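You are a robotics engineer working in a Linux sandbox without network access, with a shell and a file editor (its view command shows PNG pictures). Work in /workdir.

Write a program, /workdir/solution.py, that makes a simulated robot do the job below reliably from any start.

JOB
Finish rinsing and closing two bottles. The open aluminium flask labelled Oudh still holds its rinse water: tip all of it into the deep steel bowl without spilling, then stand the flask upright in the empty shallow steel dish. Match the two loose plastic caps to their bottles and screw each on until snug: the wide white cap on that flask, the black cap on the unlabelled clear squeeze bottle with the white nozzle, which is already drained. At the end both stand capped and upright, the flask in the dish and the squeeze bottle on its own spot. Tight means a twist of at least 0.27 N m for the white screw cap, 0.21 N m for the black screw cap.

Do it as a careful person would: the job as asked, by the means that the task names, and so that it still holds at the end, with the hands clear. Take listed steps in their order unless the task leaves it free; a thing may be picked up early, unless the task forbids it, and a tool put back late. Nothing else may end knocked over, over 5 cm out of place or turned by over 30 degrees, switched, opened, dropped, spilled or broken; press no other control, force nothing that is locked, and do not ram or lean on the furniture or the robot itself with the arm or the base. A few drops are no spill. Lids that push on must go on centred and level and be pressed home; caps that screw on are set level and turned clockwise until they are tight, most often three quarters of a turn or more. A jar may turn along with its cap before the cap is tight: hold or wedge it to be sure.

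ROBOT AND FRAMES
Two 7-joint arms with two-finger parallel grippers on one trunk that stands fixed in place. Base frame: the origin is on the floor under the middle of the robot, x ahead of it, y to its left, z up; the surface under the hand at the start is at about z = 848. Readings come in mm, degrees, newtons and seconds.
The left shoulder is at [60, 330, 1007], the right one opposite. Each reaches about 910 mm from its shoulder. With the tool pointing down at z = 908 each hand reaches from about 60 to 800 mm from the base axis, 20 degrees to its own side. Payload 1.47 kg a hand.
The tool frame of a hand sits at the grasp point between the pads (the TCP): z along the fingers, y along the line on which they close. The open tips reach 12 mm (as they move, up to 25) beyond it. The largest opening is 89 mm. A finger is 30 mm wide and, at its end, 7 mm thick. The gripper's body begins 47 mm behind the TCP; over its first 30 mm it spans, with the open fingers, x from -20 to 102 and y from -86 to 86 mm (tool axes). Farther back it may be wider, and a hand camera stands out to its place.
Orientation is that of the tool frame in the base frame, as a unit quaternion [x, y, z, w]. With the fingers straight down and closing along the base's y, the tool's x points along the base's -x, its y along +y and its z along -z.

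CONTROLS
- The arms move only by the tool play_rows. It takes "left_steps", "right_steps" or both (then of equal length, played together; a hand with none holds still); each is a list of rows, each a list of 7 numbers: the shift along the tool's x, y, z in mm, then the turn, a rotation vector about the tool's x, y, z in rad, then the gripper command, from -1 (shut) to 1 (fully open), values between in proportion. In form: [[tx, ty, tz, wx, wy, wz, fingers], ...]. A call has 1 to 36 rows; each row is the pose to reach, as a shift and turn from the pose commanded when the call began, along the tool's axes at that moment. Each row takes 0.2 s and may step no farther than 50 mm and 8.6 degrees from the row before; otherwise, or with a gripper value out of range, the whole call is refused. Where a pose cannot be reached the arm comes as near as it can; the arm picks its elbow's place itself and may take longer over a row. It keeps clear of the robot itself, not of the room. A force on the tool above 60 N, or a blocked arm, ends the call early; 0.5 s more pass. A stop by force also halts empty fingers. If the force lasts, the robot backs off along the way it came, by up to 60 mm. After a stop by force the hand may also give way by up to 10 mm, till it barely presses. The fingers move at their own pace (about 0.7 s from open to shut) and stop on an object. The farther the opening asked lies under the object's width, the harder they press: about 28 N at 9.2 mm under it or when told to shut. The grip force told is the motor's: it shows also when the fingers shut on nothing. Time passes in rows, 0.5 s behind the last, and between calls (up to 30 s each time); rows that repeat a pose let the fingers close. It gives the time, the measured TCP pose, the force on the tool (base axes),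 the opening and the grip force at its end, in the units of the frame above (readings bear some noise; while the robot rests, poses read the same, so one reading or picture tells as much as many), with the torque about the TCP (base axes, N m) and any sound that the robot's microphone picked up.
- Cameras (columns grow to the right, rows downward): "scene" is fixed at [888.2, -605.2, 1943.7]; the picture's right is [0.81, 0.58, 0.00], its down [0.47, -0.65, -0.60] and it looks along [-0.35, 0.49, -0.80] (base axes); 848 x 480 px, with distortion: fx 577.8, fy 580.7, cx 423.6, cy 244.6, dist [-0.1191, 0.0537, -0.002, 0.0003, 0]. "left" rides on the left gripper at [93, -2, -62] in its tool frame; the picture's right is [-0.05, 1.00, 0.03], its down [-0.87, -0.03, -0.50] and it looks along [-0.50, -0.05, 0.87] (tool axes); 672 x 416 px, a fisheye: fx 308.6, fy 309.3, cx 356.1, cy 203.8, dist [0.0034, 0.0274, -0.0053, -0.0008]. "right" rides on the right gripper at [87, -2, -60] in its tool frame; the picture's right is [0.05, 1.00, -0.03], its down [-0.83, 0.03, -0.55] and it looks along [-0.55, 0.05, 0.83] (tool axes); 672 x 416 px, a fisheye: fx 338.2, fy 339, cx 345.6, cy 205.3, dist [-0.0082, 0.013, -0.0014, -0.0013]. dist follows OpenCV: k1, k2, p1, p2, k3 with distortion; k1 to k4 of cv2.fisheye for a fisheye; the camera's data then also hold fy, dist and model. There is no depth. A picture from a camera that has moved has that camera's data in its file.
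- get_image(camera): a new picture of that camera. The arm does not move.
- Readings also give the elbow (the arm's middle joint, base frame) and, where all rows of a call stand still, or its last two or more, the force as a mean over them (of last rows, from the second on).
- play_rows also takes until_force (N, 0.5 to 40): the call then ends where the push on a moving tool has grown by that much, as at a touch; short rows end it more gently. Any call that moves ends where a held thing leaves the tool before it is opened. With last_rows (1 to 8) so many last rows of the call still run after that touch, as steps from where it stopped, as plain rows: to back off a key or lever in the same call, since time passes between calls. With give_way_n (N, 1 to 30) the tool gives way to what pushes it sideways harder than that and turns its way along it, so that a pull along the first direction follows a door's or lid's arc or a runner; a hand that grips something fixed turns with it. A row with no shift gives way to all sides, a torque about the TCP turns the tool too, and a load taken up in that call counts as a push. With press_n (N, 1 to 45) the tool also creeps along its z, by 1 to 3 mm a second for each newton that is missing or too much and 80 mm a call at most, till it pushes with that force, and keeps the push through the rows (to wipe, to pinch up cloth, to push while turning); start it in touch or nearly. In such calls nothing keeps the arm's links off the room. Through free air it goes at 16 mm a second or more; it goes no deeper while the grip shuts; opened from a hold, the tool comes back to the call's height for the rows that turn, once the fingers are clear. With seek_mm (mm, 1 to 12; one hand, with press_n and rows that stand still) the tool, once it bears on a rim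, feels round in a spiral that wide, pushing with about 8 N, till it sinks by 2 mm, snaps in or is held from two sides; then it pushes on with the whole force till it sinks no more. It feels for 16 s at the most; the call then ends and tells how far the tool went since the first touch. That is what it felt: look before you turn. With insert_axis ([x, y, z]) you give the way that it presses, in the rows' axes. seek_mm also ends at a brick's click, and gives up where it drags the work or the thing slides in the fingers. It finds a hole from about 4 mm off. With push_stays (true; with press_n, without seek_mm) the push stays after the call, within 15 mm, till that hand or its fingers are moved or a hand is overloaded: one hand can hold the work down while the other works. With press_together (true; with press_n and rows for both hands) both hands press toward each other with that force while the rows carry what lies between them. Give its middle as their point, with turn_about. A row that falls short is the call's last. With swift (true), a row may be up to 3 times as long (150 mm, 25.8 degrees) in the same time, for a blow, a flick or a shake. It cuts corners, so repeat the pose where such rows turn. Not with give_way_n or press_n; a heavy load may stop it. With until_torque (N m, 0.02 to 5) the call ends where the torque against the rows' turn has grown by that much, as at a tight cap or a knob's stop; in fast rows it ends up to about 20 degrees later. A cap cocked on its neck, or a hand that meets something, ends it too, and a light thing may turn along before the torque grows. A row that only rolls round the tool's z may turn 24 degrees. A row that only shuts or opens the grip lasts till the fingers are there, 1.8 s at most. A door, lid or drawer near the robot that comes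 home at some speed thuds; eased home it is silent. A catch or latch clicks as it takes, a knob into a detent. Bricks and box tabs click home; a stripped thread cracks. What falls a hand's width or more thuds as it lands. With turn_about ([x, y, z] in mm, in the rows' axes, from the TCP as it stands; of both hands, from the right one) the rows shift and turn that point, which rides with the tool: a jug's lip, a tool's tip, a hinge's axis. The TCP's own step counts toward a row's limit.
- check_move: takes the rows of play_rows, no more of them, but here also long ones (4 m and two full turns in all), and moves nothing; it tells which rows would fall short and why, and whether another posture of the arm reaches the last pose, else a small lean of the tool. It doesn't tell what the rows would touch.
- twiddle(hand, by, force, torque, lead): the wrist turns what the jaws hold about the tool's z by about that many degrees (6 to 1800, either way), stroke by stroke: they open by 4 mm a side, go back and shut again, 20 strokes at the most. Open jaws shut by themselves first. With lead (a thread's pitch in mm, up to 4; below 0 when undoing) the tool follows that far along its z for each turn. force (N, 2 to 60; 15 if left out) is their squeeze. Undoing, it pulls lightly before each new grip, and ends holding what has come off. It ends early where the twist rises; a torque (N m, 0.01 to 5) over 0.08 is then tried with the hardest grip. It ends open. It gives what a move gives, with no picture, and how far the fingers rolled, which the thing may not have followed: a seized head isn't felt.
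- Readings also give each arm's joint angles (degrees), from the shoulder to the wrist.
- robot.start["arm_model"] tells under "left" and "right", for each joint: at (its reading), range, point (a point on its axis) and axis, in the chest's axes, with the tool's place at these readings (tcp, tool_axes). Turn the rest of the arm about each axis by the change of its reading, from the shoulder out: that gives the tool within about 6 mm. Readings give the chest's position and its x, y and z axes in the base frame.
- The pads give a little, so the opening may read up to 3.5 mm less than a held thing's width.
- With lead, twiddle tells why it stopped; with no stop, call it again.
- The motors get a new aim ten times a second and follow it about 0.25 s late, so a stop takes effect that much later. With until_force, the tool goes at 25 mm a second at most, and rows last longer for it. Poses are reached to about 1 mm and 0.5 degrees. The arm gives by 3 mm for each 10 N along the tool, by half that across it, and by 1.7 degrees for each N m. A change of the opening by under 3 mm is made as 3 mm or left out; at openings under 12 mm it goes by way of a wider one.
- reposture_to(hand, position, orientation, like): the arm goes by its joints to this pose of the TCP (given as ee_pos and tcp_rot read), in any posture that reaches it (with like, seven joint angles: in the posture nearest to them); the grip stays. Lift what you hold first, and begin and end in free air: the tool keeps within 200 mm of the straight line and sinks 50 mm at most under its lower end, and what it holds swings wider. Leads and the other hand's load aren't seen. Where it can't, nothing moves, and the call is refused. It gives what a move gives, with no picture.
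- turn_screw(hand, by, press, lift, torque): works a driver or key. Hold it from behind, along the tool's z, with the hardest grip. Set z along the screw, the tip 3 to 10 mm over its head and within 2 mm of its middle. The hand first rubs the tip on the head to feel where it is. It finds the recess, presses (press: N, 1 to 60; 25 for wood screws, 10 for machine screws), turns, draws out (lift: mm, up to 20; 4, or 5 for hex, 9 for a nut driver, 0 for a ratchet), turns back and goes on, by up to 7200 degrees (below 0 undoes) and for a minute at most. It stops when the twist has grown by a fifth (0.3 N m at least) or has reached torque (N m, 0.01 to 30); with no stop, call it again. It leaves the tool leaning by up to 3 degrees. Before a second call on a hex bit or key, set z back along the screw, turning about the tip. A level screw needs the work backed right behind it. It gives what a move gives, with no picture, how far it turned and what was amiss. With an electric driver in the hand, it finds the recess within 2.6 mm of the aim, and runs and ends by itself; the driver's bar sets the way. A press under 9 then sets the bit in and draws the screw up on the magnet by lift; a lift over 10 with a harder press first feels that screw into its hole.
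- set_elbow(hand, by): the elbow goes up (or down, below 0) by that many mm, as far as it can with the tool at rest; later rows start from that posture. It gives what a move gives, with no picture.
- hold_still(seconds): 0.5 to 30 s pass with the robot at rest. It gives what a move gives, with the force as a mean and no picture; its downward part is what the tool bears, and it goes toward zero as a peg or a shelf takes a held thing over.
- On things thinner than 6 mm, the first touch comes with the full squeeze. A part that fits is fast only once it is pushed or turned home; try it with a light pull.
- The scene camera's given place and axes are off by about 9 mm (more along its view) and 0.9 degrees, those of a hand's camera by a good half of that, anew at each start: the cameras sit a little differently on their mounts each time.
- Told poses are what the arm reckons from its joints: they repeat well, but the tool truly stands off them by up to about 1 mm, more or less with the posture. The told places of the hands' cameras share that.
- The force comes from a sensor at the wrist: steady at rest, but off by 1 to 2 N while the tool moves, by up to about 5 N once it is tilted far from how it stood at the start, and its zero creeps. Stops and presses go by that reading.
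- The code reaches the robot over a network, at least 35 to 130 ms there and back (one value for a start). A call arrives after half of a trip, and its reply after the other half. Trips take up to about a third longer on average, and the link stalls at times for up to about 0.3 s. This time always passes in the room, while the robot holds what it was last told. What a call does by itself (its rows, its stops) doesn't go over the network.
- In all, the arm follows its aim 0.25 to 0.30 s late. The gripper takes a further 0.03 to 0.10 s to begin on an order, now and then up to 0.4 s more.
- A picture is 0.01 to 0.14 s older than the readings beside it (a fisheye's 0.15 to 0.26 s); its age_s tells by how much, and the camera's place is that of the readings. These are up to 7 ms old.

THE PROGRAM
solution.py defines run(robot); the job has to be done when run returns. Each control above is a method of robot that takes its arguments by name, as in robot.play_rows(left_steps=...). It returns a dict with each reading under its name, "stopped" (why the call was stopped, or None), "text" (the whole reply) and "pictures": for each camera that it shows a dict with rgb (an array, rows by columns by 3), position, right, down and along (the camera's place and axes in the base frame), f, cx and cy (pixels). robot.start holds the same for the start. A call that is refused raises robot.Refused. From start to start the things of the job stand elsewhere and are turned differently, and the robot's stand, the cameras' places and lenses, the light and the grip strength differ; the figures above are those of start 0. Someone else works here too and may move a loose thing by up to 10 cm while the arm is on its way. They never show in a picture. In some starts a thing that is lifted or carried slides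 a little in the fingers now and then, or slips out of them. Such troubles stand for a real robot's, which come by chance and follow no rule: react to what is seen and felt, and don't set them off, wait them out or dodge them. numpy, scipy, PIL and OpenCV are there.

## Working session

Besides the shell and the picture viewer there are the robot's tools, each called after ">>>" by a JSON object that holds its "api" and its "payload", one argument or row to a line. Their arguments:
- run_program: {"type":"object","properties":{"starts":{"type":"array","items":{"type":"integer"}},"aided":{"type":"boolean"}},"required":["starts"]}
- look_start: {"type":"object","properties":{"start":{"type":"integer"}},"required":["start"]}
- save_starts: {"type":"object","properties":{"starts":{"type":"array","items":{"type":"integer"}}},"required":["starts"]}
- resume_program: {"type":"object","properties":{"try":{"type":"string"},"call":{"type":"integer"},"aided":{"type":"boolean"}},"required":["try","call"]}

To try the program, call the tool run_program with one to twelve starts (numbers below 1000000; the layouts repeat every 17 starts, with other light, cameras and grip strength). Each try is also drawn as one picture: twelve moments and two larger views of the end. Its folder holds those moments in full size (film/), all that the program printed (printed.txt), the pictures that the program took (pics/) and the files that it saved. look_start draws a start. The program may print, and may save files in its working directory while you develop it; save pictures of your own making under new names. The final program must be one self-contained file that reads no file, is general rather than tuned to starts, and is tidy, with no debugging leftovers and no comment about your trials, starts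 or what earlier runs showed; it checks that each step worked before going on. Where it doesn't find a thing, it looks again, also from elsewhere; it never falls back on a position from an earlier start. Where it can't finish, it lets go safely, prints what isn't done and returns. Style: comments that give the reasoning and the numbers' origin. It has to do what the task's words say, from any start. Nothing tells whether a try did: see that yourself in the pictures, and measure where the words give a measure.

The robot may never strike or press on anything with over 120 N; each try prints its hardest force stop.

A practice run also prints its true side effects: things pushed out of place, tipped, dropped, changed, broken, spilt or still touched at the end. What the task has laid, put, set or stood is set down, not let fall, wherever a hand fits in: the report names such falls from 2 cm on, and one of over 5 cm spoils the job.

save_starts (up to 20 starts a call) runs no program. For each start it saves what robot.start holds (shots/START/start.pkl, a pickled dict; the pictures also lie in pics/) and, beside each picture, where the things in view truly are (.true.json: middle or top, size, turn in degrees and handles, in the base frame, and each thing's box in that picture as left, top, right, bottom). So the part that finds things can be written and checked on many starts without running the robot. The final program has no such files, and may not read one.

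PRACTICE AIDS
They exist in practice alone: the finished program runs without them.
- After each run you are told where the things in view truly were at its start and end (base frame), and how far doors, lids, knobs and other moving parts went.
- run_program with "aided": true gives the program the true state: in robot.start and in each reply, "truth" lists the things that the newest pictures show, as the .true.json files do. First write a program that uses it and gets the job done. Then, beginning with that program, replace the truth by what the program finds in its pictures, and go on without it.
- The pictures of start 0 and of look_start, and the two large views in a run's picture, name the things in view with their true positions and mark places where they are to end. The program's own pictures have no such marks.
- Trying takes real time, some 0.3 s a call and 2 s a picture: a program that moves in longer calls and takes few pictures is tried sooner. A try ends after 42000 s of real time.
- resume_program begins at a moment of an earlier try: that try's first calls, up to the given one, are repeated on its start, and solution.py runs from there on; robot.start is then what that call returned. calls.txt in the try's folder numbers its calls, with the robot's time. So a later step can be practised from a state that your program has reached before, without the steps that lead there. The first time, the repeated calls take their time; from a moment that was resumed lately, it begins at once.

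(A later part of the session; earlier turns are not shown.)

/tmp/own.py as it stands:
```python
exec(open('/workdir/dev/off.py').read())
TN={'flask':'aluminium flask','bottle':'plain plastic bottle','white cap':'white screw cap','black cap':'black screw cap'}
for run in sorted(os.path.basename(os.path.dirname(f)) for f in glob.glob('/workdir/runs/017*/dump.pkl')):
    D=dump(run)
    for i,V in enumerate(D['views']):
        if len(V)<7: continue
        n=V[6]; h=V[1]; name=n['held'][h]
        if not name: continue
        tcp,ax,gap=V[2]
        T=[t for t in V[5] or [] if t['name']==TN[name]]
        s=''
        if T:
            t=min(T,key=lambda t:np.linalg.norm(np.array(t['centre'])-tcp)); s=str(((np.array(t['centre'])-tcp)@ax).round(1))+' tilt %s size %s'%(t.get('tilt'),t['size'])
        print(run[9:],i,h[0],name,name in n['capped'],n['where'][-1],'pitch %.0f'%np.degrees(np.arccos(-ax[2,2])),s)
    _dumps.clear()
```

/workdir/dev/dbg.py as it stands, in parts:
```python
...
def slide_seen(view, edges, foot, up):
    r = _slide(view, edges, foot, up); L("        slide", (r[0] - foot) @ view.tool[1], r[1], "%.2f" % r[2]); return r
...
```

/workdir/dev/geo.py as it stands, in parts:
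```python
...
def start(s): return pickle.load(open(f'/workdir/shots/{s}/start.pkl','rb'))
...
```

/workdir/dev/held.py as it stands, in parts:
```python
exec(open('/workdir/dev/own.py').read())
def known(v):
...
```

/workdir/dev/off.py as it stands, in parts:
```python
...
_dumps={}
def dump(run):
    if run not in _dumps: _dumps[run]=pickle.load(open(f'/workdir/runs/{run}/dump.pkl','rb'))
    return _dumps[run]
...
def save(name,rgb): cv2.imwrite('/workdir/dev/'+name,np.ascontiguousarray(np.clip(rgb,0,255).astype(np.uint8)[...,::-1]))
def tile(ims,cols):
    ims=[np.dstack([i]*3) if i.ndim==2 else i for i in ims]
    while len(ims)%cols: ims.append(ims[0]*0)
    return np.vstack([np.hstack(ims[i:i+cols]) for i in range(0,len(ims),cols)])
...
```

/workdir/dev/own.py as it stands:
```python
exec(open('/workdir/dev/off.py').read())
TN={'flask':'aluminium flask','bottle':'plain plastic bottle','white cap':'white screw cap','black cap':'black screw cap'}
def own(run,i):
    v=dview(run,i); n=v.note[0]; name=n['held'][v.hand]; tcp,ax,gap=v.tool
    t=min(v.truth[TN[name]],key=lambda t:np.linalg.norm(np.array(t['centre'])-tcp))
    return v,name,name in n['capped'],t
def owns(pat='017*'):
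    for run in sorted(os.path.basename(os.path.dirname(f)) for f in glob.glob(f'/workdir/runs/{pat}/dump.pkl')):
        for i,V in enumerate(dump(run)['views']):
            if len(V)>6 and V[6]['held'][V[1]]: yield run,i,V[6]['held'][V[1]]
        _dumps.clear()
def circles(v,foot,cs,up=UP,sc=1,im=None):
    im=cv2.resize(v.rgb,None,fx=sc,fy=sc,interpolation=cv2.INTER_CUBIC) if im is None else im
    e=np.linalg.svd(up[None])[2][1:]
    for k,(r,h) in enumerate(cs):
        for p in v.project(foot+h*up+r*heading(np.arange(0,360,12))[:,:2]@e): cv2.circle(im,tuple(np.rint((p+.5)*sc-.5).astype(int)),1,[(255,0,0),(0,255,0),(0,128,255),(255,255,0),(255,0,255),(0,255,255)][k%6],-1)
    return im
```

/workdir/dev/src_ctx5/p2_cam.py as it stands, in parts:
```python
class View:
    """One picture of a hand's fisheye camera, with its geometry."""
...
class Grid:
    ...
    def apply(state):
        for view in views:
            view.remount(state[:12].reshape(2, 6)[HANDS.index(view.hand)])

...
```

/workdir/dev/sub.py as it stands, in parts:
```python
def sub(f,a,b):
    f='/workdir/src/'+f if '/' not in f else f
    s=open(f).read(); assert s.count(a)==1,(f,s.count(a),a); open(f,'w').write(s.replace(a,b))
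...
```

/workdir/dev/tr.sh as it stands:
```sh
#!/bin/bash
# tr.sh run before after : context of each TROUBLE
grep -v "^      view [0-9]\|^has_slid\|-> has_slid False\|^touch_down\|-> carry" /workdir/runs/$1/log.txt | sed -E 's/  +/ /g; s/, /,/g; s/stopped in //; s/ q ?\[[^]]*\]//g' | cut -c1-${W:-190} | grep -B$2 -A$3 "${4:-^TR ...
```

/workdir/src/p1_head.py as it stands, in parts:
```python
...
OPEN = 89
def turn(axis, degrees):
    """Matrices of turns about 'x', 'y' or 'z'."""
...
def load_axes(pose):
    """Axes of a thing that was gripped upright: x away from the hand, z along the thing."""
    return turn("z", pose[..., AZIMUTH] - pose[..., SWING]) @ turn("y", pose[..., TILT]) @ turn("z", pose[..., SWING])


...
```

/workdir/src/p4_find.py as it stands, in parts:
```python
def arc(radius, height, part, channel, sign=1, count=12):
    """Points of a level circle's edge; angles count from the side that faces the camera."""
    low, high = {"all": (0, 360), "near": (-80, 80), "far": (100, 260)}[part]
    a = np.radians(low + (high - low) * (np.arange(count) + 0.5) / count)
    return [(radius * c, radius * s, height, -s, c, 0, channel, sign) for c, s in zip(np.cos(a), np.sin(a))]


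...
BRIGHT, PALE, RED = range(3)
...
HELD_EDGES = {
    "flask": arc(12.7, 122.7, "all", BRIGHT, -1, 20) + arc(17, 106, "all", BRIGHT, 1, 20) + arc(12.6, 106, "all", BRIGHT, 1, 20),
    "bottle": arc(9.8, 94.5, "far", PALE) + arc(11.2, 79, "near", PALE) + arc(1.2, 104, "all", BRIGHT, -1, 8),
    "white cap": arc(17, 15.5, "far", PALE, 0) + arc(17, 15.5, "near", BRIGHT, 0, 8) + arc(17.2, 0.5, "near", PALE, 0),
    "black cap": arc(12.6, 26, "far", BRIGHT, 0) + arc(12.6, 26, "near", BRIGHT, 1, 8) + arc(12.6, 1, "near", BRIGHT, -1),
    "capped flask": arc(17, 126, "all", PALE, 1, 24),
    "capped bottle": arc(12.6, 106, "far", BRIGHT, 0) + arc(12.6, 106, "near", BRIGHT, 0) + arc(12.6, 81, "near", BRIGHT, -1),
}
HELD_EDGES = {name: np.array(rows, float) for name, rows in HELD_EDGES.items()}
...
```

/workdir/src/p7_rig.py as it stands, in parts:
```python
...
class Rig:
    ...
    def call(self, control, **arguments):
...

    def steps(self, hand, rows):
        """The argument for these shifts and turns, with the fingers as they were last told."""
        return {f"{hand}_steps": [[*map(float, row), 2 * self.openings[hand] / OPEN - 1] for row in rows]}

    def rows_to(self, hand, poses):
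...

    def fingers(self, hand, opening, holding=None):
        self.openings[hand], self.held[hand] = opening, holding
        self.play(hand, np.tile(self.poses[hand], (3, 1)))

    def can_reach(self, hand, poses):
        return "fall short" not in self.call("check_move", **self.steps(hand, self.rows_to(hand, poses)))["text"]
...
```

View /workdir/dev/m.png

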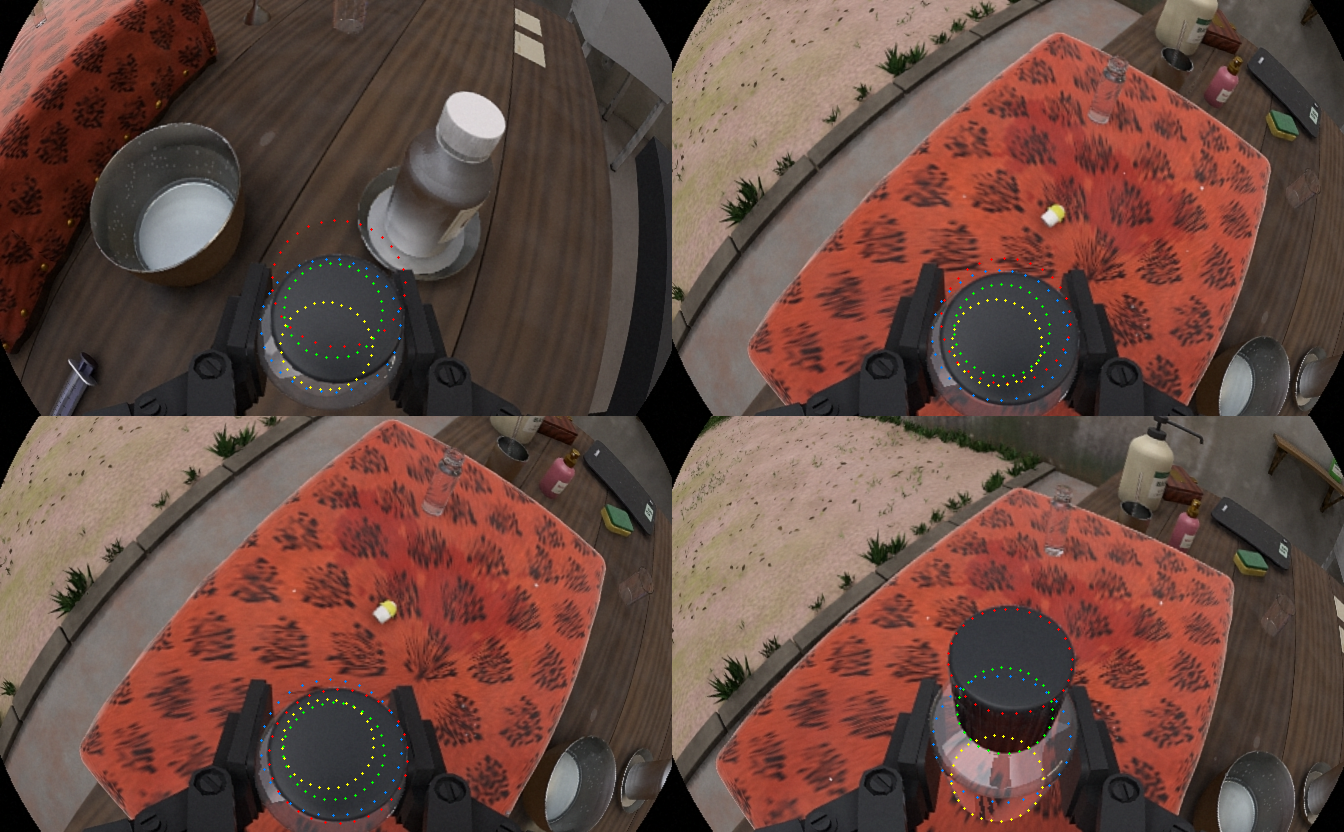

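```bash
cd /workdir && cat > dev/heldset.py <<'EOF'
# collect all held views (with truth) of runs 018+ into one small pickle
exec(open('/workdir/dev/own.py').read())
out=[]
for pat in sys.argv[1:]:
  for run in sorted(os.path.basename(os.path.dirname(f)) for f in glob.glob(f'/workdir/runs/{pat}/dump.pkl')):
    D=dump(run)
    for i,V in enumerate(D['views']):
        n=V[6]; h=V[1]
        if n['held'][h] and V[5] and 'has_slid' in n['where']:
            out.append(dict(run=run,i=i,V=V,mount=D['mounts'][h]))
    _dumps.clear()
pickle.dump(out,open('/workdir/dev/heldset.pkl','wb')); print(len(out))
EOF
python dev/heldset.py "018*" "019*"
cat > dev/hs.py <<'EOF'
exec(open('/workdir/dev/own.py').read())
HS=pickle.load(open('/workdir/dev/heldset.pkl','rb'))
def hcase(c):
    p,h,tool,mount,scr,truth,n=c['V']; p=dict(p); p['rgb']=cv2.imdecode(p['rgb'],1); v=View(p,h,tool,mount,scr)
    name=n['held'][h]; pose=n['poses'][h]; foot=pose[:3]+load_axes(pose)@n['offsets'][h]; up=load_axes(pose)[:,2]
    ts=[t for t in truth if t['name']==TN[name]]
    t=min(ts,key=lambda t:np.linalg.norm(np.array(t['centre'])-tool[0])) if ts else None
    return v,pose,foot,up,t
def hkind(c):
    n=c['V'][6]; name=n['held'][c['V'][1]]; return ('capped ' if name in n['capped'] else '')+name
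HALF={'flask':61,'bottle':45.5,'black cap':13,'white cap':8}
def score(kind,edges=None,allrows=False):
    E=HELD_EDGES[kind] if edges is None else np.array(edges,float); errs=[]
    for c in HS:
        if hkind(c)!=kind: continue
        v,pose,foot,up,t=hcase(c)
        f,lean,cl=slide_seen(v,E,foot,up); u=Rotation.from_rotvec(np.radians(lean)*v.tool[1][:,1]).apply(up)
        if t is None: print(c['run'],c['i'],'no truth',(f-foot)@turn('z',pose[3]),lean,'%.2f'%cl); continue
        hh=HALF[kind.replace('capped ','')]; A=turn('z',pose[3])
        e0=(t['centre']-(foot+hh*up))@A; e=(t['centre']-(f+hh*u))@A; tl=np.degrees(np.arccos(min(u[2],1)))
        errs.append([*e,abs(tl-t['tilt']),cl])
        if allrows or np.abs(e0).max()>2.5 or np.abs(e).max()>2.5 or abs(tl-t['tilt'])>2 or t['tilt']>1: print('  ',c['run'],c['i'],'pitch %.0f'%pose[4],'before',e0.round(1),'after',e.round(1),'tilt true',t['tilt'],'est %.0f (lean %.0f)'%(tl,lean),'%.2f'%cl)
    errs=np.array(errs)
    if len(errs): print(kind,len(errs),'rms',np.sqrt((errs**2).mean(0)),'max',np.abs(errs).max(0),'min cl %.2f'%errs[:,4].min())
EOF
cat > /tmp/a.py <<'EOF'
exec(open('/workdir/dev/hs.py').read())
for k in HELD_EDGES: score(k)
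EOF
python /tmp/a.py
```

```text
194
   018_start12 23 pitch 58 before [-1.3  2.3 -0.9] after [-4.3  2.9  2.8] tilt true 3 est 5 (lean 5) 0.56
   018_start12 24 pitch 55 before [-0.9  2.4  0.3] after [-1.2  2.8  0.8] tilt true 0 est 0 (lean 0) 0.54
   018_start4 32 pitch 58 before [-4.5  0.3 -4.3] after [5.2 1.2 1.5] tilt true 5 est 1 (lean 1) 0.56
   018_start4 33 pitch 57 before [5.2 1.2 1.5] after [5.5 0.6 1.3] tilt true 4 est 0 (lean 0) 0.56
   018_start4 34 pitch 57 before [5.5 1.5 1.7] after [3.8 0.7 0.9] tilt true 4 est 2 (lean 2) 0.56
   019_start14 20 pitch 67 before [-2.6  1.   0.5] after [-1.6  0.4  1.8] tilt true 0 est 0 (lean 0) 0.64
   019_start20 20 pitch 58 before [-4.5  0.2 -9.2] after [ 0.2  0.2 -0.9] tilt true 6 est 5 (lean 5) 0.74
   019_start20 22 pitch 53 before [-2.3 -0.1 -3.8] after [ 0.5 -0.1  1.8] tilt true 4 est 3 (lean 3) 0.68
   019_start20 26 pitch 50 before [ 1.2 -0.5 -1.3] after [-1.5 -0.5  0.4] tilt true 5 est 5 (lean 5) 0.65
flask 83 rms [1.39 0.88 1.15 1.05 0.67] max [5.54 2.88 2.76 4.   0.74] min cl 0.54
   019_start11 35 pitch 58 before [-0.5 -0.9  0.7] after [ 0.1 -0.5 -0.8] tilt true 2 est 1 (lean -1) 0.84
bottle 8 rms [1.08 0.44 0.6  0.87 0.75] max [1.85 0.79 1.08 1.   0.84] min cl 0.63
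   018_start4 45 pitch 0 before [ 0.7 -0.2  6.6] after [2.6 1.2 1.2] tilt true 0 est 2 (lean -2) 0.47
   018_start4 46 pitch 2 before [2.2 1.2 1.3] after [2.  0.2 0.7] tilt true 2 est 0 (lean 0) 0.47
   018_start4 47 pitch 2 before [1.6 1.8 0.3] after [ 0.8  1.2 -0.2] tilt true 2 est 0 (lean 0) 0.52
white cap 32 rms [0.94 0.64 0.84 0.87 0.54] max [2.59 1.22 1.96 2.   0.67] min cl 0.40
   018_start13 45 pitch 0 before [-0.4 -1.4 -0.2] after [ 0.1 -2.6 -2.5] tilt true 0 est 4 (lean -4) 0.42
   018_start6 44 pitch 0 before [-1.  -0.2  1.6] after [1.1 1.4 2.6] tilt true 0 est 0 (lean 0) 0.52
   019_start15 44 pitch 0 before [ 0.2 -0.8  0.6] after [-0.5  0.2  0.8] tilt true 0 est 4 (lean 4) 0.50
   019_start16 44 pitch 0 before [-1.8 -1.6 -1. ] after [0.2 0.4 0.4] tilt true 0 est 3 (lean -3) 0.44
black cap 34 rms [0.89 0.9  1.21 1.35 0.57] max [1.75 2.6  2.57 4.   0.73] min cl 0.42
   018_start0 39 pitch 58 before [ 0.7 -1.3  3. ] after [-0.4 -0.7  2.3] tilt true 0 est 1 (lean 1) 0.84
   018_start12 58 pitch 58 before [-2.   2.2  1.8] after [1.5 1.8 2.2] tilt true 0 est 3 (lean -3) 0.74
   018_start4 73 pitch 58 before [-2.5  0.5  0.6] after [-0.6  1.5  0.2] tilt true 2 est 1 (lean -1) 0.83
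   018_start4 74 pitch 58 before [-7.5  1.3 -1.4] after [-5.4  1.9  1.3] tilt true 10 est 3 (lean -3) 0.80
   018_start4 75 pitch 61 before [-5.4  1.9  1.1] after [-4.2  1.5  1.1] tilt true 7 est 1 (lean -1) 0.81
   018_start4 76 pitch 61 before [-5.6  0.1  1.1] after [-3.8  0.7  1. ] tilt true 7 est 2 (lean -2) 0.81
   018_start6 38 pitch 58 before [-0.8 -0.2  2.6] after [-1.5  0.2  2.5] tilt true 0 est 1 (lean 1) 0.74
   018_start6 39 pitch 58 before [-0.9  0.1  2.6] after [-1.7  0.5  2.8] tilt true 0 est 1 (lean 1) 0.73
   019_start18 39 pitch 58 before [-0.7 -0.5  2.6] after [-0.6  0.5  1.5] tilt true 0 est 1 (lean 1) 0.83
capped flask 20 rms [2.04 0.98 1.67 2.59 0.79] max [5.41 1.94 2.79 7.   0.84] min cl 0.69
   019_start11 47 pitch 58 before [-3.9  0.1 -1.6] after [-2.5  0.1  2.5] tilt true 2 est 5 (lean 5) 0.52
   019_start11 48 pitch 53 before [-2.7 -0.2  2.8] after [-2.2 -0.2  2.5] tilt true 3 est 0 (lean 0) 0.52
   019_start11 49 pitch 53 before [-7.3 -0.5  4.7] after [-9.4 -0.1 -0. ] tilt true 3 est 6 (lean 6) 0.56
   019_start11 50 pitch 47 before [-9.2  0.6  1.5] after [-13.7   0.2   0.8] tilt true 9 est 4 (lean 4) 0.58
   019_start11 51 pitch 47 before [-8.   0.2  0.5] after [-8.7 -0.   0.4] tilt true 9 est 0 (lean 0) 0.55
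   019_start20 51 pitch 58 before [ 0.9 -0.6  0.4] after [0.2 0.4 1.9] tilt true 3 est 4 (lean -4) 0.56
   019_start20 53 pitch 62 before [1.  0.8 1.4] after [2.8 0.4 0.9] tilt true 1 est 2 (lean -2) 0.58
capped bottle 17 rms [4.76 0.3  1.21 2.92 0.63] max [13.72  0.48  2.48  9.    0.82] min cl 0.52
```

```bash
cd /workdir && cat > /tmp/a.py <<'EOF'
exec(open('/workdir/dev/hs.py').read())
k='capped bottle'
for E in (arc(12.8,106,'far',RED,-1)+arc(12.6,106,'near',BRIGHT,0)+arc(12.6,81,'near',BRIGHT,-1),
          arc(12.8,106,'far',RED,-1)+arc(12.8,106,'near',BRIGHT,0),
          arc(12.8,106,'far',RED,-1,16)+arc(12.8,106,'all',BRIGHT,0,20)+arc(12.6,81,'near',BRIGHT,-1,6),
          arc(13,105.5,'far',RED,-1,16)+arc(13,105.5,'all',BRIGHT,0,20)+arc(13,81,'near',BRIGHT,-1,6),
          ): score(k,E)
ims=[]
for c in HS:
    if hkind(c)==k and c['run'] in('019_start11','019_start20','019_start16') : ims.append(cv2.resize(hcase(c)[0].rgb[170:416,230:440],None,fx=1.2,fy=1.2,interpolation=cv2.INTER_CUBIC))
save('m.png',tile(ims[:15],5))
EOF
python /tmp/a.py
```

```text
   018_start10 48 pitch 58 before [ 0.7 -0.5  0.6] after [-3.5 -0.1 -6.1] tilt true 0 est 7 (lean 7) 0.57
   018_start10 49 pitch 58 before [ 0.7 -1.   1.1] after [ 3.3 -0.  -1.2] tilt true 0 est 3 (lean -3) 0.64
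   019_start11 47 pitch 58 before [-3.9  0.1 -1.6] after [-0.7 -0.5 -5.3] tilt true 2 est 6 (lean 6) 0.49
   019_start11 48 pitch 53 before [-2.7 -0.2  2.8] after [ 5.9  0.2 -1.1] tilt true 3 est 8 (lean -8) 0.60
   019_start11 49 pitch 53 before [-7.3 -0.5  4.7] after [-11.9  -0.6  -7.6] tilt true 3 est 7 (lean 7) 0.49
   019_start11 50 pitch 47 before [-9.2  0.6  1.5] after [-23.8  -0.1  -1.7] tilt true 9 est 14 (lean 14) 0.56
   019_start11 51 pitch 47 before [-8.   0.2  0.5] after [-21.   -0.   -2.1] tilt true 9 est 12 (lean 12) 0.53
   019_start16 47 pitch 58 before [ 1.  -0.  -1.5] after [ 5.1  0.4 -2.3] tilt true 0 est 4 (lean -4) 0.59
   019_start16 48 pitch 58 before [ 1.4 -0.  -0.9] after [-2.7 -0.  -7.6] tilt true 0 est 6 (lean 6) 0.57
   019_start20 50 pitch 58 before [ 1.5  0.1 -0.7] after [ 0.1 -0.3 -6.4] tilt true 0 est 3 (lean 3) 0.52
   019_start20 51 pitch 58 before [ 0.9 -0.6  0.4] after [ 0.5 -0.6 -0. ] tilt true 3 est 3 (lean -3) 0.59
   019_start20 52 pitch 62 before [0.2 1.  1.5] after [ 2.6  0.  -0.6] tilt true 1 est 1 (lean -1) 0.60
capped bottle 17 rms [8.59 0.34 3.79 3.54 0.6 ] max [23.82  0.64  7.6   7.    0.73] min cl 0.49
   019_start11 47 pitch 58 before [-3.9  0.1 -1.6] after [-2.5  0.1  0.9] tilt true 2 est 5 (lean 5) 0.75
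   019_start11 48 pitch 53 before [-2.7 -0.2  2.8] after [-3.5 -0.2  1.4] tilt true 3 est 1 (lean 1) 0.74
   019_start11 49 pitch 53 before [-7.3 -0.5  4.7] after [-0.3  0.3  0.8] tilt true 3 est 3 (lean -3) 0.75
   019_start11 50 pitch 47 before [-9.2  0.6  1.5] after [-0.4  0.6  1.6] tilt true 9 est 9 (lean -9) 0.75
   019_start11 51 pitch 47 before [-8.   0.2  0.5] after [-10.6  -0.    1.5] tilt true 9 est 2 (lean 2) 0.67
   019_start20 51 pitch 58 before [ 0.9 -0.6  0.4] after [-2.2 -0.   1.4] tilt true 3 est 1 (lean -1) 0.78
capped bottle 17 rms [3.02 0.32 1.27 2.2  0.78] max [10.59  0.58  2.38  7.    0.9 ] min cl 0.67
   018_start10 48 pitch 58 before [ 0.7 -0.5  0.6] after [3.5 0.1 1.3] tilt true 0 est 4 (lean -4) 0.63
   019_start11 47 pitch 58 before [-3.9  0.1 -1.6] after [2.5 0.1 1. ] tilt true 2 est 0 (lean 0) 0.57
   019_start11 48 pitch 53 before [-2.7 -0.2  2.8] after [2.7 0.2 0.1] tilt true 3 est 5 (lean -5) 0.59
   019_start11 49 pitch 53 before [-7.3 -0.5  4.7] after [-1.4 -0.1  1.4] tilt true 3 est 2 (lean -2) 0.62
   019_start11 50 pitch 47 before [-9.2  0.6  1.5] after [-1.5  0.4  1.6] tilt true 9 est 8 (lean -8) 0.60
   019_start11 51 pitch 47 before [-8.   0.2  0.5] after [ 1.5 -0.   0.6] tilt true 9 est 10 (lean -10) 0.61
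   019_start20 50 pitch 58 before [ 1.5  0.1 -0.7] after [ 5.7  0.5 -0.8] tilt true 0 est 5 (lean -5) 0.63
   019_start20 51 pitch 58 before [ 0.9 -0.6  0.4] after [ 4.3 -0.  -0.6] tilt true 3 est 7 (lean -7) 0.71
   019_start20 52 pitch 62 before [0.2 1.  1.5] after [ 4.2  0.4 -0.4] tilt true 1 est 3 (lean -3) 0.67
   019_start20 53 pitch 62 before [1.  0.8 1.4] after [ 4.9  0.2 -0.2] tilt true 1 est 3 (lean -3) 0.66
capped bottle 17 rms [2.82 0.28 1.08 2.25 0.67] max [5.72 0.47 1.64 5.   0.8 ] min cl 0.57
   019_start11 47 pitch 58 before [-3.9  0.1 -1.6] after [0.3 0.1 1.5] tilt true 2 est 2 (lean 2) 0.61
   019_start11 48 pitch 53 before [-2.7 -0.2  2.8] after [-1.8 -0.2  2.2] tilt true 3 est 1 (lean -1) 0.61
   019_start11 49 pitch 53 before [-7.3 -0.5  4.7] after [-0.4  0.3  1.3] tilt true 3 est 3 (lean -3) 0.67
   019_start11 50 pitch 47 before [-9.2  0.6  1.5] after [-9.6  0.6  2.7] tilt true 9 est 0 (lean 0) 0.63
   019_start11 51 pitch 47 before [-8.   0.2  0.5] after [-9.4 -0.2  2.2] tilt true 9 est 1 (lean 1) 0.63
   019_start16 47 pitch 58 before [ 1.  -0.  -1.5] after [ 3.4 -0.  -0.4] tilt true 0 est 3 (lean -3) 0.65
   019_start20 50 pitch 58 before [ 1.5  0.1 -0.7] after [3.4 0.5 0.2] tilt true 0 est 3 (lean -3) 0.64
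   019_start20 51 pitch 58 before [ 0.9 -0.6  0.4] after [1.8 0.4 2.8] tilt true 3 est 6 (lean -6) 0.71
   019_start20 52 pitch 62 before [0.2 1.  1.5] after [1.5 0.4 2.5] tilt true 1 est 2 (lean -2) 0.66
   019_start20 53 pitch 62 before [1.  0.8 1.4] after [2.3 0.2 2.5] tilt true 1 est 2 (lean -2) 0.68
capped bottle 17 rms [3.61 0.3  1.89 3.35 0.7 ] max [9.55 0.58 2.8  9.   0.87] min cl 0.61
```

View /workdir/dev/m.png

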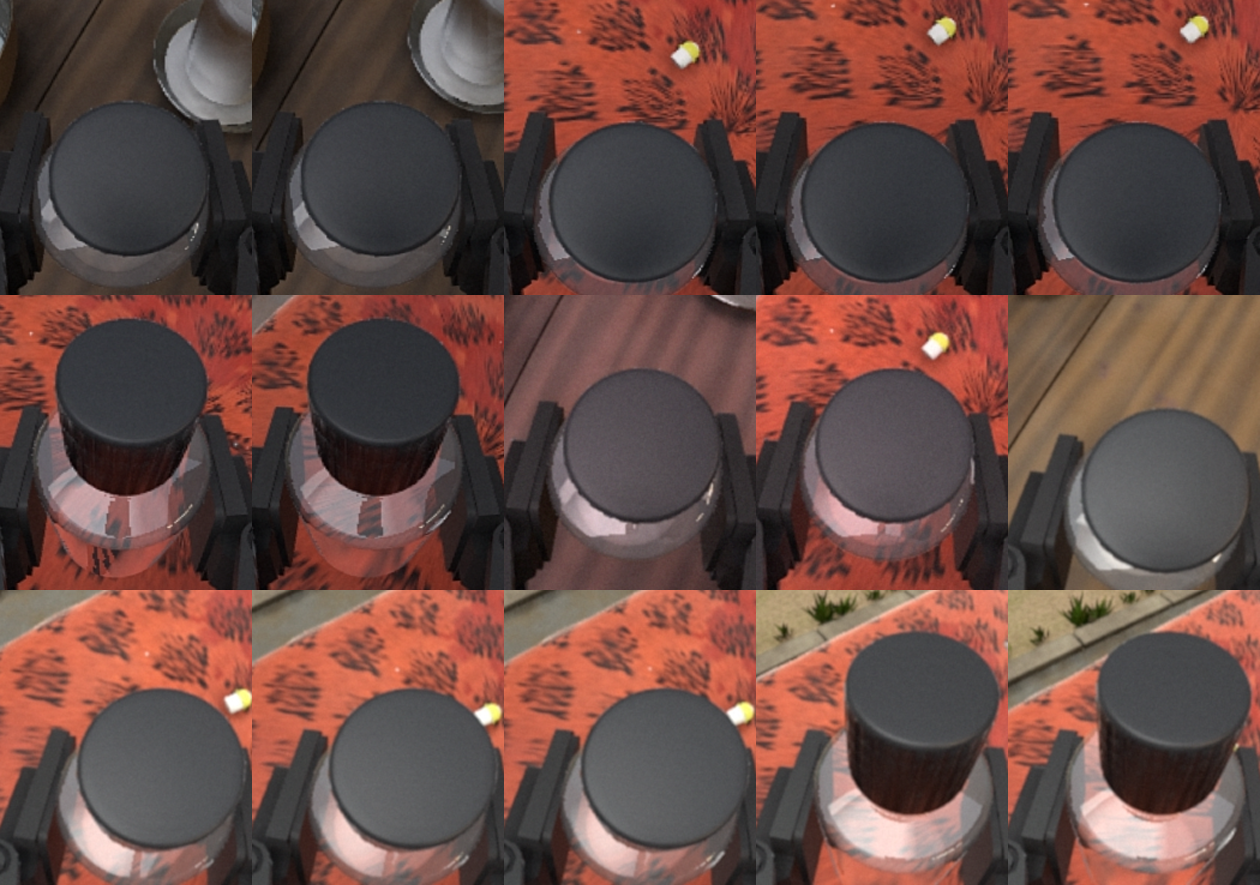

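```bash
cd /workdir && W=200 dev/tr.sh 019_start20 16 14 "^let_go left bottle" | tail -75 | head -48; grep -n "" runs/019_start20/calls.txt | sed -n 305,322p | cut -c1-260
```

```text
 TRUE plain plastic bottle [456.0,72.0,769.0] foot [723.0,814.0] yaw -109.0 tilt 0
has_moved bottle view39
 refine ['bottle'] [456. 72. 724.2] -> [455.3 72.5 724.2] 0.76
 -> has_moved True
 193 t433 play_r l [ 421.7 138.7 1102.7] yaw -63.0 F [0.2,0.6,-0.8] T [-0.12,-0.02,-0.06] g 88.9 
 194 t435 repost l [ 299.7 400.4 1150.4] yaw -0.0 F [0.0,0.6,-0.6] T [-0.06,0.0,-0.02] g 88.9 
shift black cap [476. -36. 724.2]
take Way(left 1.5 grip [783,59,878,0,24,0,0] | approach [708,87,1102,0,24,0,0] | lift [783,59,913,0,24,0,0] | cross [469,-40,913,30,24,0,0] | lower [469,-40,751,30,24,0,0] | leave [469,-40,1102,30,24,
approach Way(left 1.5 grip [783,59,878,0,24,0,0] | approach [708,87,1102,0,24,0,0] | lift [783,59,913,0,24,0,0] | cross [469,-40,913,30,24,0,0] | lower [469,-40,751,30,24,0,0] | leave [469,-40,1102,30
 195 t440 repost l [ 708.2 88.6 1101.7] yaw -0.1 F [-0.2,0.7,-0.3] T [-0.09,-0.03,-0.04] g 88.9 
 196 t442 play_r l [ 708.4 87.4 1101.8] yaw -0.1 F [0.0,0.4,-0.5] T [-0.05,-0.01,-0.03] g 50.0 
--
 308 t681 hold_s l [853.3 6.4 952.4] yaw -42.1 F [-0.5,1.7,-1.0] T [-0.2,-0.09,-0.12] g 43.6 
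 TRUE plain plastic bottle [858.0,2.0,943.0] foot [895.0,990.0] yaw -82.0 tilt 3
 TRUE black screw cap [860.0,0.0,991.0] foot [977.0,1004.0] yaw -71.0 tilt 3
 slide [-2.5 1. -1.4] -4.0 0.56
 -> has_slid True
 310 t683 play_r l [853.8 7.1 952.5] yaw -42.2 F [-0.1,0.9,-1.0] T [-0.14,-0.07,-0.07] g 43.6 
 311 t684 hold_s l [853.7 6.9 952.4] yaw -42.2 F [-0.2,0.9,-1.0] T [-0.13,-0.07,-0.06] g 43.6 
 TRUE plain plastic bottle [859.0,2.0,943.0] foot [897.0,990.0] yaw -82.0 tilt 1
 TRUE black screw cap [858.0,2.0,991.0] foot [978.0,1004.0] yaw -71.0 tilt 1
 slide [ 3.3 -0.6 3.2] 3.0 0.60
 313 t686 play_r l [853.5 8.1 953.4] yaw -42.2 F [-0.4,1.3,-0.9] T [-0.15,-0.07,-0.09] g 43.6 
 314 t687 hold_s l [853.5 8.1 953.3] yaw -42.2 F [-0.5,1.1,-0.9] T [-0.13,-0.08,-0.05] g 43.6 
 slide [-1.1 -0.4 -3.3] -2.0 0.58
 316 t688 play_r l [853.2 8.3 932.9] yaw -42.2 F [-0.3,1.1,-0.7] T [-0.13,-0.05,-0.08] g 43.6 {'until_force': 5} 
 317 t693 play_r l [853.4 8.9 908.3] yaw -42.2 F [0.2,1.3,0.2] T [-0.13,-0.02,-0.13] g 43.6 {'until_force': 3} row 21 (left hand): the force on the tool changed by as much as was asked; the commanded 
 -> touch_down True
let_go left bottle
 318 t695 play_r l [853.1 8.6 908.5] yaw -42.2 F [-0.3,1.3,-0.9] T [-0.17,-0.09,-0.09] g 88.9 
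 319 t698 play_r l [ 800.5 55.2 1033.9] yaw -42.2 F [-0.4,0.8,-0.8] T [-0.13,-0.08,-0.03] g 88.9 
 320 t699 hold_s l [ 800.6 55. 1033.4] yaw -42.2 F [-0.4,0.8,-0.8] T [-0.13,-0.08,-0.02] g 88.9 
 TRUE plain plastic bottle [842.0,-5.0,899.0] foot [853.0,945.0] yaw -83.0 tilt 0
 TRUE black screw cap [842.0,-5.0,947.0] foot [934.0,960.0] yaw -71.0 tilt 0
has_moved bottle view54
 refine ['capped bottle'] [857.8 3.1 852.1] -> [853.7 -0.9 852.1] 0.04
 refine ['capped bottle'] [839.8 -2.9 852.1] -> [841.2 -4.9 852.1] 0.98
 refine ['capped bottle'] [821.8 -59.9 852.1] -> [821.8 -58.7 852.1] 0.45
 refine ['capped bottle'] [791.8 51.1 852.1] -> [791.9 50. 852.1] 0.39
 refine ['capped bottle'] [818.8 36.1 852.1] -> [817.4 35.4 852.1] 0.39
 -> has_moved True
 322 t701 play_r l [ 800.1 54.7 1101.4] yaw -42.2 F [-0.7,0.9,-1.0] T [-0.14,-0.09,-0.03] g 88.9 
 323 t703 repost l [ 299.8 400.1 1149.3] yaw 0.2 F [0.0,0.8,-0.2] T [-0.11,-0.01,-0.01] g 88.9 
--
 -> has_moved True
 329 t718 play_r l [836.8 -0. 904.7] yaw -48.1 F [-0.8,1.0,-1.4] T [-0.19,-0.13,0.01] g 88.9 {'until_force': 6} 
 330 t719 play_r l [836.7 -0.2 904.4] yaw -48.0 F [-0.6,1.2,-0.7] T [-0.12,-0.07,-0.03] g 43.9 
put left [857.8 3.1 852.1]
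305:305 672.4 s hold_still
306:306 672.5 s get_image
307:307 680.0 s play_rows
308:308 681.1 s hold_still
309:309 681.3 s get_image
310:310 683.0 s play_rows
311:311 684.1 s hold_still
312:312 684.2 s get_image
313:313 685.6 s play_rows
314:314 686.7 s hold_still
315:315 686.8 s get_image
316:316 688.5 s play_rows
317:317 693.4 s play_rows
318:318 694.7 s play_rows
319:319 697.9 s play_rows
320:320 699.0 s hold_still
321:321 699.1 s get_image
322:322 700.9 s play_rows
```

```bash
cd /workdir && cat > solution.py <<'EOF'
import numpy as np
def run(robot):
    def show(tag):
        r=robot.get_image(camera="left")
        print(tag,[(t['centre'],t.get('yaw'),t.get('tilt')) for t in r.get('truth',[]) if t['name']=='plain plastic bottle'])
    show('down')
    r=robot.play_rows(left_steps=[[0,0,0,0,0,0,1]]*3); print(r['left_finger_gap'],r['left_wrist_force'],r['text'][-150:])
    show('open')
    robot.hold_still(seconds=1); show('1s')
    robot.hold_still(seconds=3); show('4s')
EOF
```

```text
(no output)
```

>>> {"api": "resume_program", "payload": {
  "try": "019_start20",
  "call": 317,
  "aided": true
}}

```text
start 20: the program ran to its end; ended at 701 s after 7 calls; force stops 0; side effects: none; picture: runs/020_start20/film.png
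truly, at the start (base frame, mm): aluminium flask middle [534.0, -194.0, 784.0], turned -94.0 degrees; steel wash bowl middle [618.0, -90.0, 756.0], turned -107.0 degrees; steel drip dish middle [425.0, -167.0, 732.0], turned -94.0 degrees; plain plastic bottle middle [858.0, 4.0, 899.0], turned -94.0 degrees
truly, at the end (base frame, mm): aluminium flask middle [426.0, -166.0, 788.0], turned -80.0 degrees; steel wash bowl middle [618.0, -90.0, 756.0], turned -107.0 degrees; steel drip dish middle [425.0, -167.0, 732.0], turned -94.0 degrees; plain plastic bottle middle [841.0, -5.0, 899.0], turned -83.0 degrees; black screw cap middle [841.0, -5.0, 947.0], turned -71.0 degrees; roller plug middle [877.0, -88.0, 859.0], turned 132.0 degrees; roll-on bottle middle [895.0, -189.0, 886.0], turned -94.0 degrees; syringe plunger middle [626.0, 84.0, 732.0], slid to -0.0 (shut 0.0, open 58.0); syringe middle [630.0, 102.0, 732.0], turned -100.0 degrees; felt pen middle [558.0, 96.0, 727.0], turned 4.0 degrees; roller plug middle [599.0, 232.0, 733.0], turned 10.0 degrees; black screw cap middle [814.0, 388.0, 816.0], turned -92.0 degrees; roller plug middle [591.0, 256.0, 733.0], turned 77.0 degrees; steel plug dish middle [578.0, 239.0, 731.0], turned -94.0 degrees; white screw cap middle [426.0, -166.0, 845.0], turned 25.0 degrees; attar stock bottle middle [814.0, 388.0, 769.0], turned -92.0 degrees
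truly, parts that move: syringe plunger slides from 0 (shut) to 58 (open) mm: -0 at the start, -0 to -0 on the way, -0 at the end; atomiser button slides from 0 (shut) to 6 (open) mm: -0 at the start, -0 to -0 on the way, -0 at the end; oil pump slides from 0 (shut) to 13 (open) mm: -0 at the start, -0 to -0 on the way, -0 at the end
down [([859.0, 4.0, 899.0], -83.0, 1)]
88.9 [0.2, 1.3, -0.7] allow a turn about the tool's z of: [90.0, -260.0]
chest position: [0.0, -0.1, 1007.1]
chest axes: [[1.0, 0.0, 0.0], [0.0, 1.0, 0.0], [0.0, 0.0, 1.0]]
open [([841.0, -5.0, 899.0], -83.0, 0)]
1s [([841.0, -5.0, 899.0], -83.0, 0)]
4s [([841.0, -5.0, 899.0], -83.0, 0)]
```

```bash
cd /workdir && cat > solution.py <<'EOF'
import numpy as np
def run(robot):
    def show(tag):
        r=robot.get_image(camera="left")
        print(tag,[(t['centre'],t.get('yaw'),t.get('tilt')) for t in r.get('truth',[]) if t['name']=='plain plastic bottle'])
    show('down')
    for g in (40,44,48,54,64,76,89):
        r=robot.play_rows(left_steps=[[0,0,0,0,0,0,2*g/89-1]]*3); print(r['left_finger_gap'],r['left_gripper_force'],r['left_wrist_force'],end=' ')
        show(g)
EOF
```

```text
(no output)
```

>>> {"api": "resume_program", "payload": {
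  "try": "019_start20",
  "call": 317,
  "aided": true
}}

```text
start 20: the program ran to its end; ended at 704 s after 15 calls; force stops 0; side effects: none; picture: runs/021_start20/film.png
truly, at the start (base frame, mm): aluminium flask middle [534.0, -194.0, 784.0], turned -94.0 degrees; steel wash bowl middle [618.0, -90.0, 756.0], turned -107.0 degrees; steel drip dish middle [425.0, -167.0, 732.0], turned -94.0 degrees; plain plastic bottle middle [858.0, 4.0, 899.0], turned -94.0 degrees
truly, at the end (base frame, mm): aluminium flask middle [426.0, -166.0, 788.0], turned -80.0 degrees; steel wash bowl middle [618.0, -90.0, 756.0], turned -107.0 degrees; steel drip dish middle [425.0, -167.0, 732.0], turned -94.0 degrees; plain plastic bottle middle [858.0, 4.0, 899.0], turned -83.0 degrees; black screw cap middle [858.0, 4.0, 947.0], turned -72.0 degrees; roller plug middle [877.0, -88.0, 859.0], turned 132.0 degrees; roll-on bottle middle [895.0, -189.0, 886.0], turned -94.0 degrees; syringe plunger middle [626.0, 84.0, 732.0], slid to -0.0 (shut 0.0, open 58.0); syringe middle [630.0, 102.0, 732.0], turned -100.0 degrees; felt pen middle [558.0, 96.0, 727.0], turned 4.0 degrees; roller plug middle [599.0, 232.0, 733.0], turned 10.0 degrees; black screw cap middle [814.0, 388.0, 816.0], turned -92.0 degrees; roller plug middle [591.0, 256.0, 733.0], turned 77.0 degrees; steel plug dish middle [578.0, 239.0, 731.0], turned -94.0 degrees; white screw cap middle [426.0, -166.0, 845.0], turned 25.0 degrees; attar stock bottle middle [814.0, 388.0, 769.0], turned -92.0 degrees
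truly, parts that move: syringe plunger slides from 0 (shut) to 58 (open) mm: -0 at the start, -0 to -0 on the way, -0 at the end
down [([859.0, 4.0, 899.0], -83.0, 1)]
44.3 10.3 [0.2, 1.2, -0.4] 40 [([859.0, 4.0, 899.0], -83.0, 1)]
44.6 2.9 [0.1, 1.2, -0.4] 44 [([859.0, 4.0, 899.0], -83.0, 0)]
47.5 0.0 [0.0, 1.3, -0.6] 48 [([858.0, 4.0, 899.0], -83.0, 0)]
54.4 0.0 [0.0, 1.3, -0.5] 54 [([858.0, 4.0, 899.0], -83.0, 0)]
64.4 0.1 [0.1, 1.3, -0.6] 64 [([858.0, 4.0, 899.0], -83.0, 0)]
76.3 0.0 [0.1, 1.2, -0.5] 76 [([858.0, 4.0, 899.0], -83.0, 0)]
88.9 0.1 [0.0, 1.3, -0.6] 89 [([858.0, 4.0, 899.0], -83.0, 0)]
```

```bash
cd /workdir && cat > solution.py <<'EOF'
import numpy as np
def run(robot):
    t=robot.start['time']; g0=robot.start['left_finger_gap']
    r=robot.play_rows(left_steps=[[0,0,0,0,0,0,2*g/89-1] for g in (g0-4,g0-4,g0,g0,g0+4,g0+4,89,89)]); print(g0,r['left_finger_gap'],r['time']-t)
EOF
```

```text
(no output)
```

>>> {"api": "resume_program", "payload": {
  "try": "019_start20",
  "call": 317
}}

```text
start 20: the program ran to its end; ended at 697 s after 1 calls; force stops 0; side effects: none; picture: runs/022_start20/film.png
truly, at the start (base frame, mm): aluminium flask middle [534.0, -194.0, 784.0], turned -94.0 degrees; steel wash bowl middle [618.0, -90.0, 756.0], turned -107.0 degrees; steel drip dish middle [425.0, -167.0, 732.0], turned -94.0 degrees; plain plastic bottle middle [858.0, 4.0, 899.0], turned -94.0 degrees
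truly, at the end (base frame, mm): aluminium flask middle [426.0, -166.0, 788.0], turned -80.0 degrees; steel wash bowl middle [618.0, -90.0, 756.0], turned -107.0 degrees; steel drip dish middle [425.0, -167.0, 732.0], turned -94.0 degrees; plain plastic bottle middle [858.0, 3.0, 899.0], turned -82.0 degrees; black screw cap middle [858.0, 3.0, 947.0], turned -71.0 degrees; roller plug middle [877.0, -88.0, 859.0], turned 132.0 degrees; roll-on bottle middle [895.0, -189.0, 886.0], turned -94.0 degrees; syringe plunger middle [626.0, 84.0, 732.0], slid to -0.0 (shut 0.0, open 58.0); syringe middle [630.0, 102.0, 732.0], turned -100.0 degrees; felt pen middle [558.0, 96.0, 727.0], turned 4.0 degrees; roller plug middle [599.0, 232.0, 733.0], turned 10.0 degrees; black screw cap middle [814.0, 388.0, 816.0], turned -92.0 degrees; roller plug middle [591.0, 256.0, 733.0], turned 77.0 degrees; steel plug dish middle [578.0, 239.0, 731.0], turned -94.0 degrees; white screw cap middle [426.0, -166.0, 845.0], turned 25.0 degrees; attar stock bottle middle [814.0, 388.0, 769.0], turned -92.0 degrees
truly, parts that move: syringe plunger slides from 0 (shut) to 58 (open) mm: -0 at the start, -0 to -0 on the way, -0 at the end
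43.6 88.6 3.3999999999999773
```

>>> {"api": "resume_program", "payload": {
  "try": "019_start11",
  "call": 313
}}

```text
start 11: the program ran to its end; ended at 701 s after 1 calls; force stops 0; side effects: musk bottle/cap is still touched; picture: runs/023_start11/film.png
truly, at the start (base frame, mm): aluminium flask middle [580.0, -101.0, 785.0], turned -83.0 degrees; steel wash bowl middle [622.0, 11.0, 756.0], turned 131.0 degrees; steel drip dish middle [468.0, -94.0, 732.0], turned -83.0 degrees; plain plastic bottle middle [861.0, 154.0, 899.0], turned -83.0 degrees
truly, at the end (base frame, mm): aluminium flask middle [468.0, -94.0, 789.0], turned -82.0 degrees; steel wash bowl middle [622.0, 11.0, 756.0], turned 131.0 degrees; steel drip dish middle [468.0, -94.0, 732.0], turned -83.0 degrees; plain plastic bottle middle [852.0, 162.0, 901.0], turned -96.0 degrees; white nozzle middle [855.0, 160.0, 947.0], turned -96.0 degrees; black screw cap middle [856.0, 160.0, 949.0], turned 105.0 degrees; roller plug middle [897.0, 67.0, 859.0], turned 143.0 degrees; roll-on bottle middle [934.0, -28.0, 887.0], turned -83.0 degrees; syringe plunger middle [619.0, 189.0, 732.0], slid to -0.0 (shut 0.0, open 58.0); syringe middle [619.0, 207.0, 732.0], turned -89.0 degrees; black screw cap middle [727.0, 430.0, 817.0], turned -80.0 degrees; attar stock bottle middle [727.0, 430.0, 769.0], turned -80.0 degrees; felt pen middle [549.0, 188.0, 728.0], turned 15.0 degrees; roller plug middle [564.0, 329.0, 733.0], turned 21.0 degrees; roller plug middle [552.0, 352.0, 733.0], turned 88.0 degrees; steel plug dish middle [543.0, 332.0, 731.0], turned -83.0 degrees
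truly, parts that move: syringe plunger slides from 0 (shut) to 58 (open) mm: -0 at the start, -0 to -0 on the way, -0 at the end; atomiser button slides from 0 (shut) to 6 (open) mm: -0 at the start, -0 to -0 on the way, -0 at the end; oil pump slides from 0 (shut) to 13 (open) mm: -0 at the start, -0 to -0 on the way, -0 at the end; kitchen scale tare button slides from 0 (shut) to 2 (open) mm: -0 at the start, -0 to -0 on the way, -0 at the end
42.9 88.4 3.300000000000068
```

```bash
cd /workdir && cat > /tmp/e.py <<'EOF'
exec(open('/workdir/dev/sub.py').read())
sub('p7_rig.py','''    def steps(self, hand, rows):
        """The argument for these shifts and turns, with the fingers as they were last told."""
        return {f"{hand}_steps": [[*map(float, row), 2 * self.openings[hand] / OPEN - 1] for row in rows]}
''','''    def steps(self, hand, rows, openings=None):
        """The argument for these shifts and turns, with the fingers at these openings or as they were last told."""
        openings = np.full(len(rows), self.openings[hand]) if openings is None else openings
        return {f"{hand}_steps": np.c_[rows, np.clip(2 * openings / OPEN - 1, -1, 1)].tolist()}
''')
sub('p7_rig.py','''    def fingers(self, hand, opening, holding=None):
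''','''    def fingers(self, hand, opening, holding=None):
        if self.openings[hand] == 0 < opening:
            # Pads that spring open from a hard grip can fling a light thing aside, so the squeeze is eased off first.
            self.call("play_rows", **self.steps(hand, np.zeros((6, 6)), self.tool(hand)[2] + np.repeat([-4, 0, 4], 2)))
''')
sub('p4_find.py','''arc(12.6, 106, "far", BRIGHT, 0) + arc(12.6, 106, "near", BRIGHT, 0) + arc(12.6, 81, "near", BRIGHT, -1),''','''arc(12.8, 106, "far", RED, -1) + arc(12.8, 106, "near", BRIGHT, 0),''')
EOF
python /tmp/e.py; dev/build.sh; df -h /workdir | tail -1; du -sh runs
```

```text
1626 solution.py
/dev/vda        252G  3.2G   78G   4% /
1.6G	runs
```

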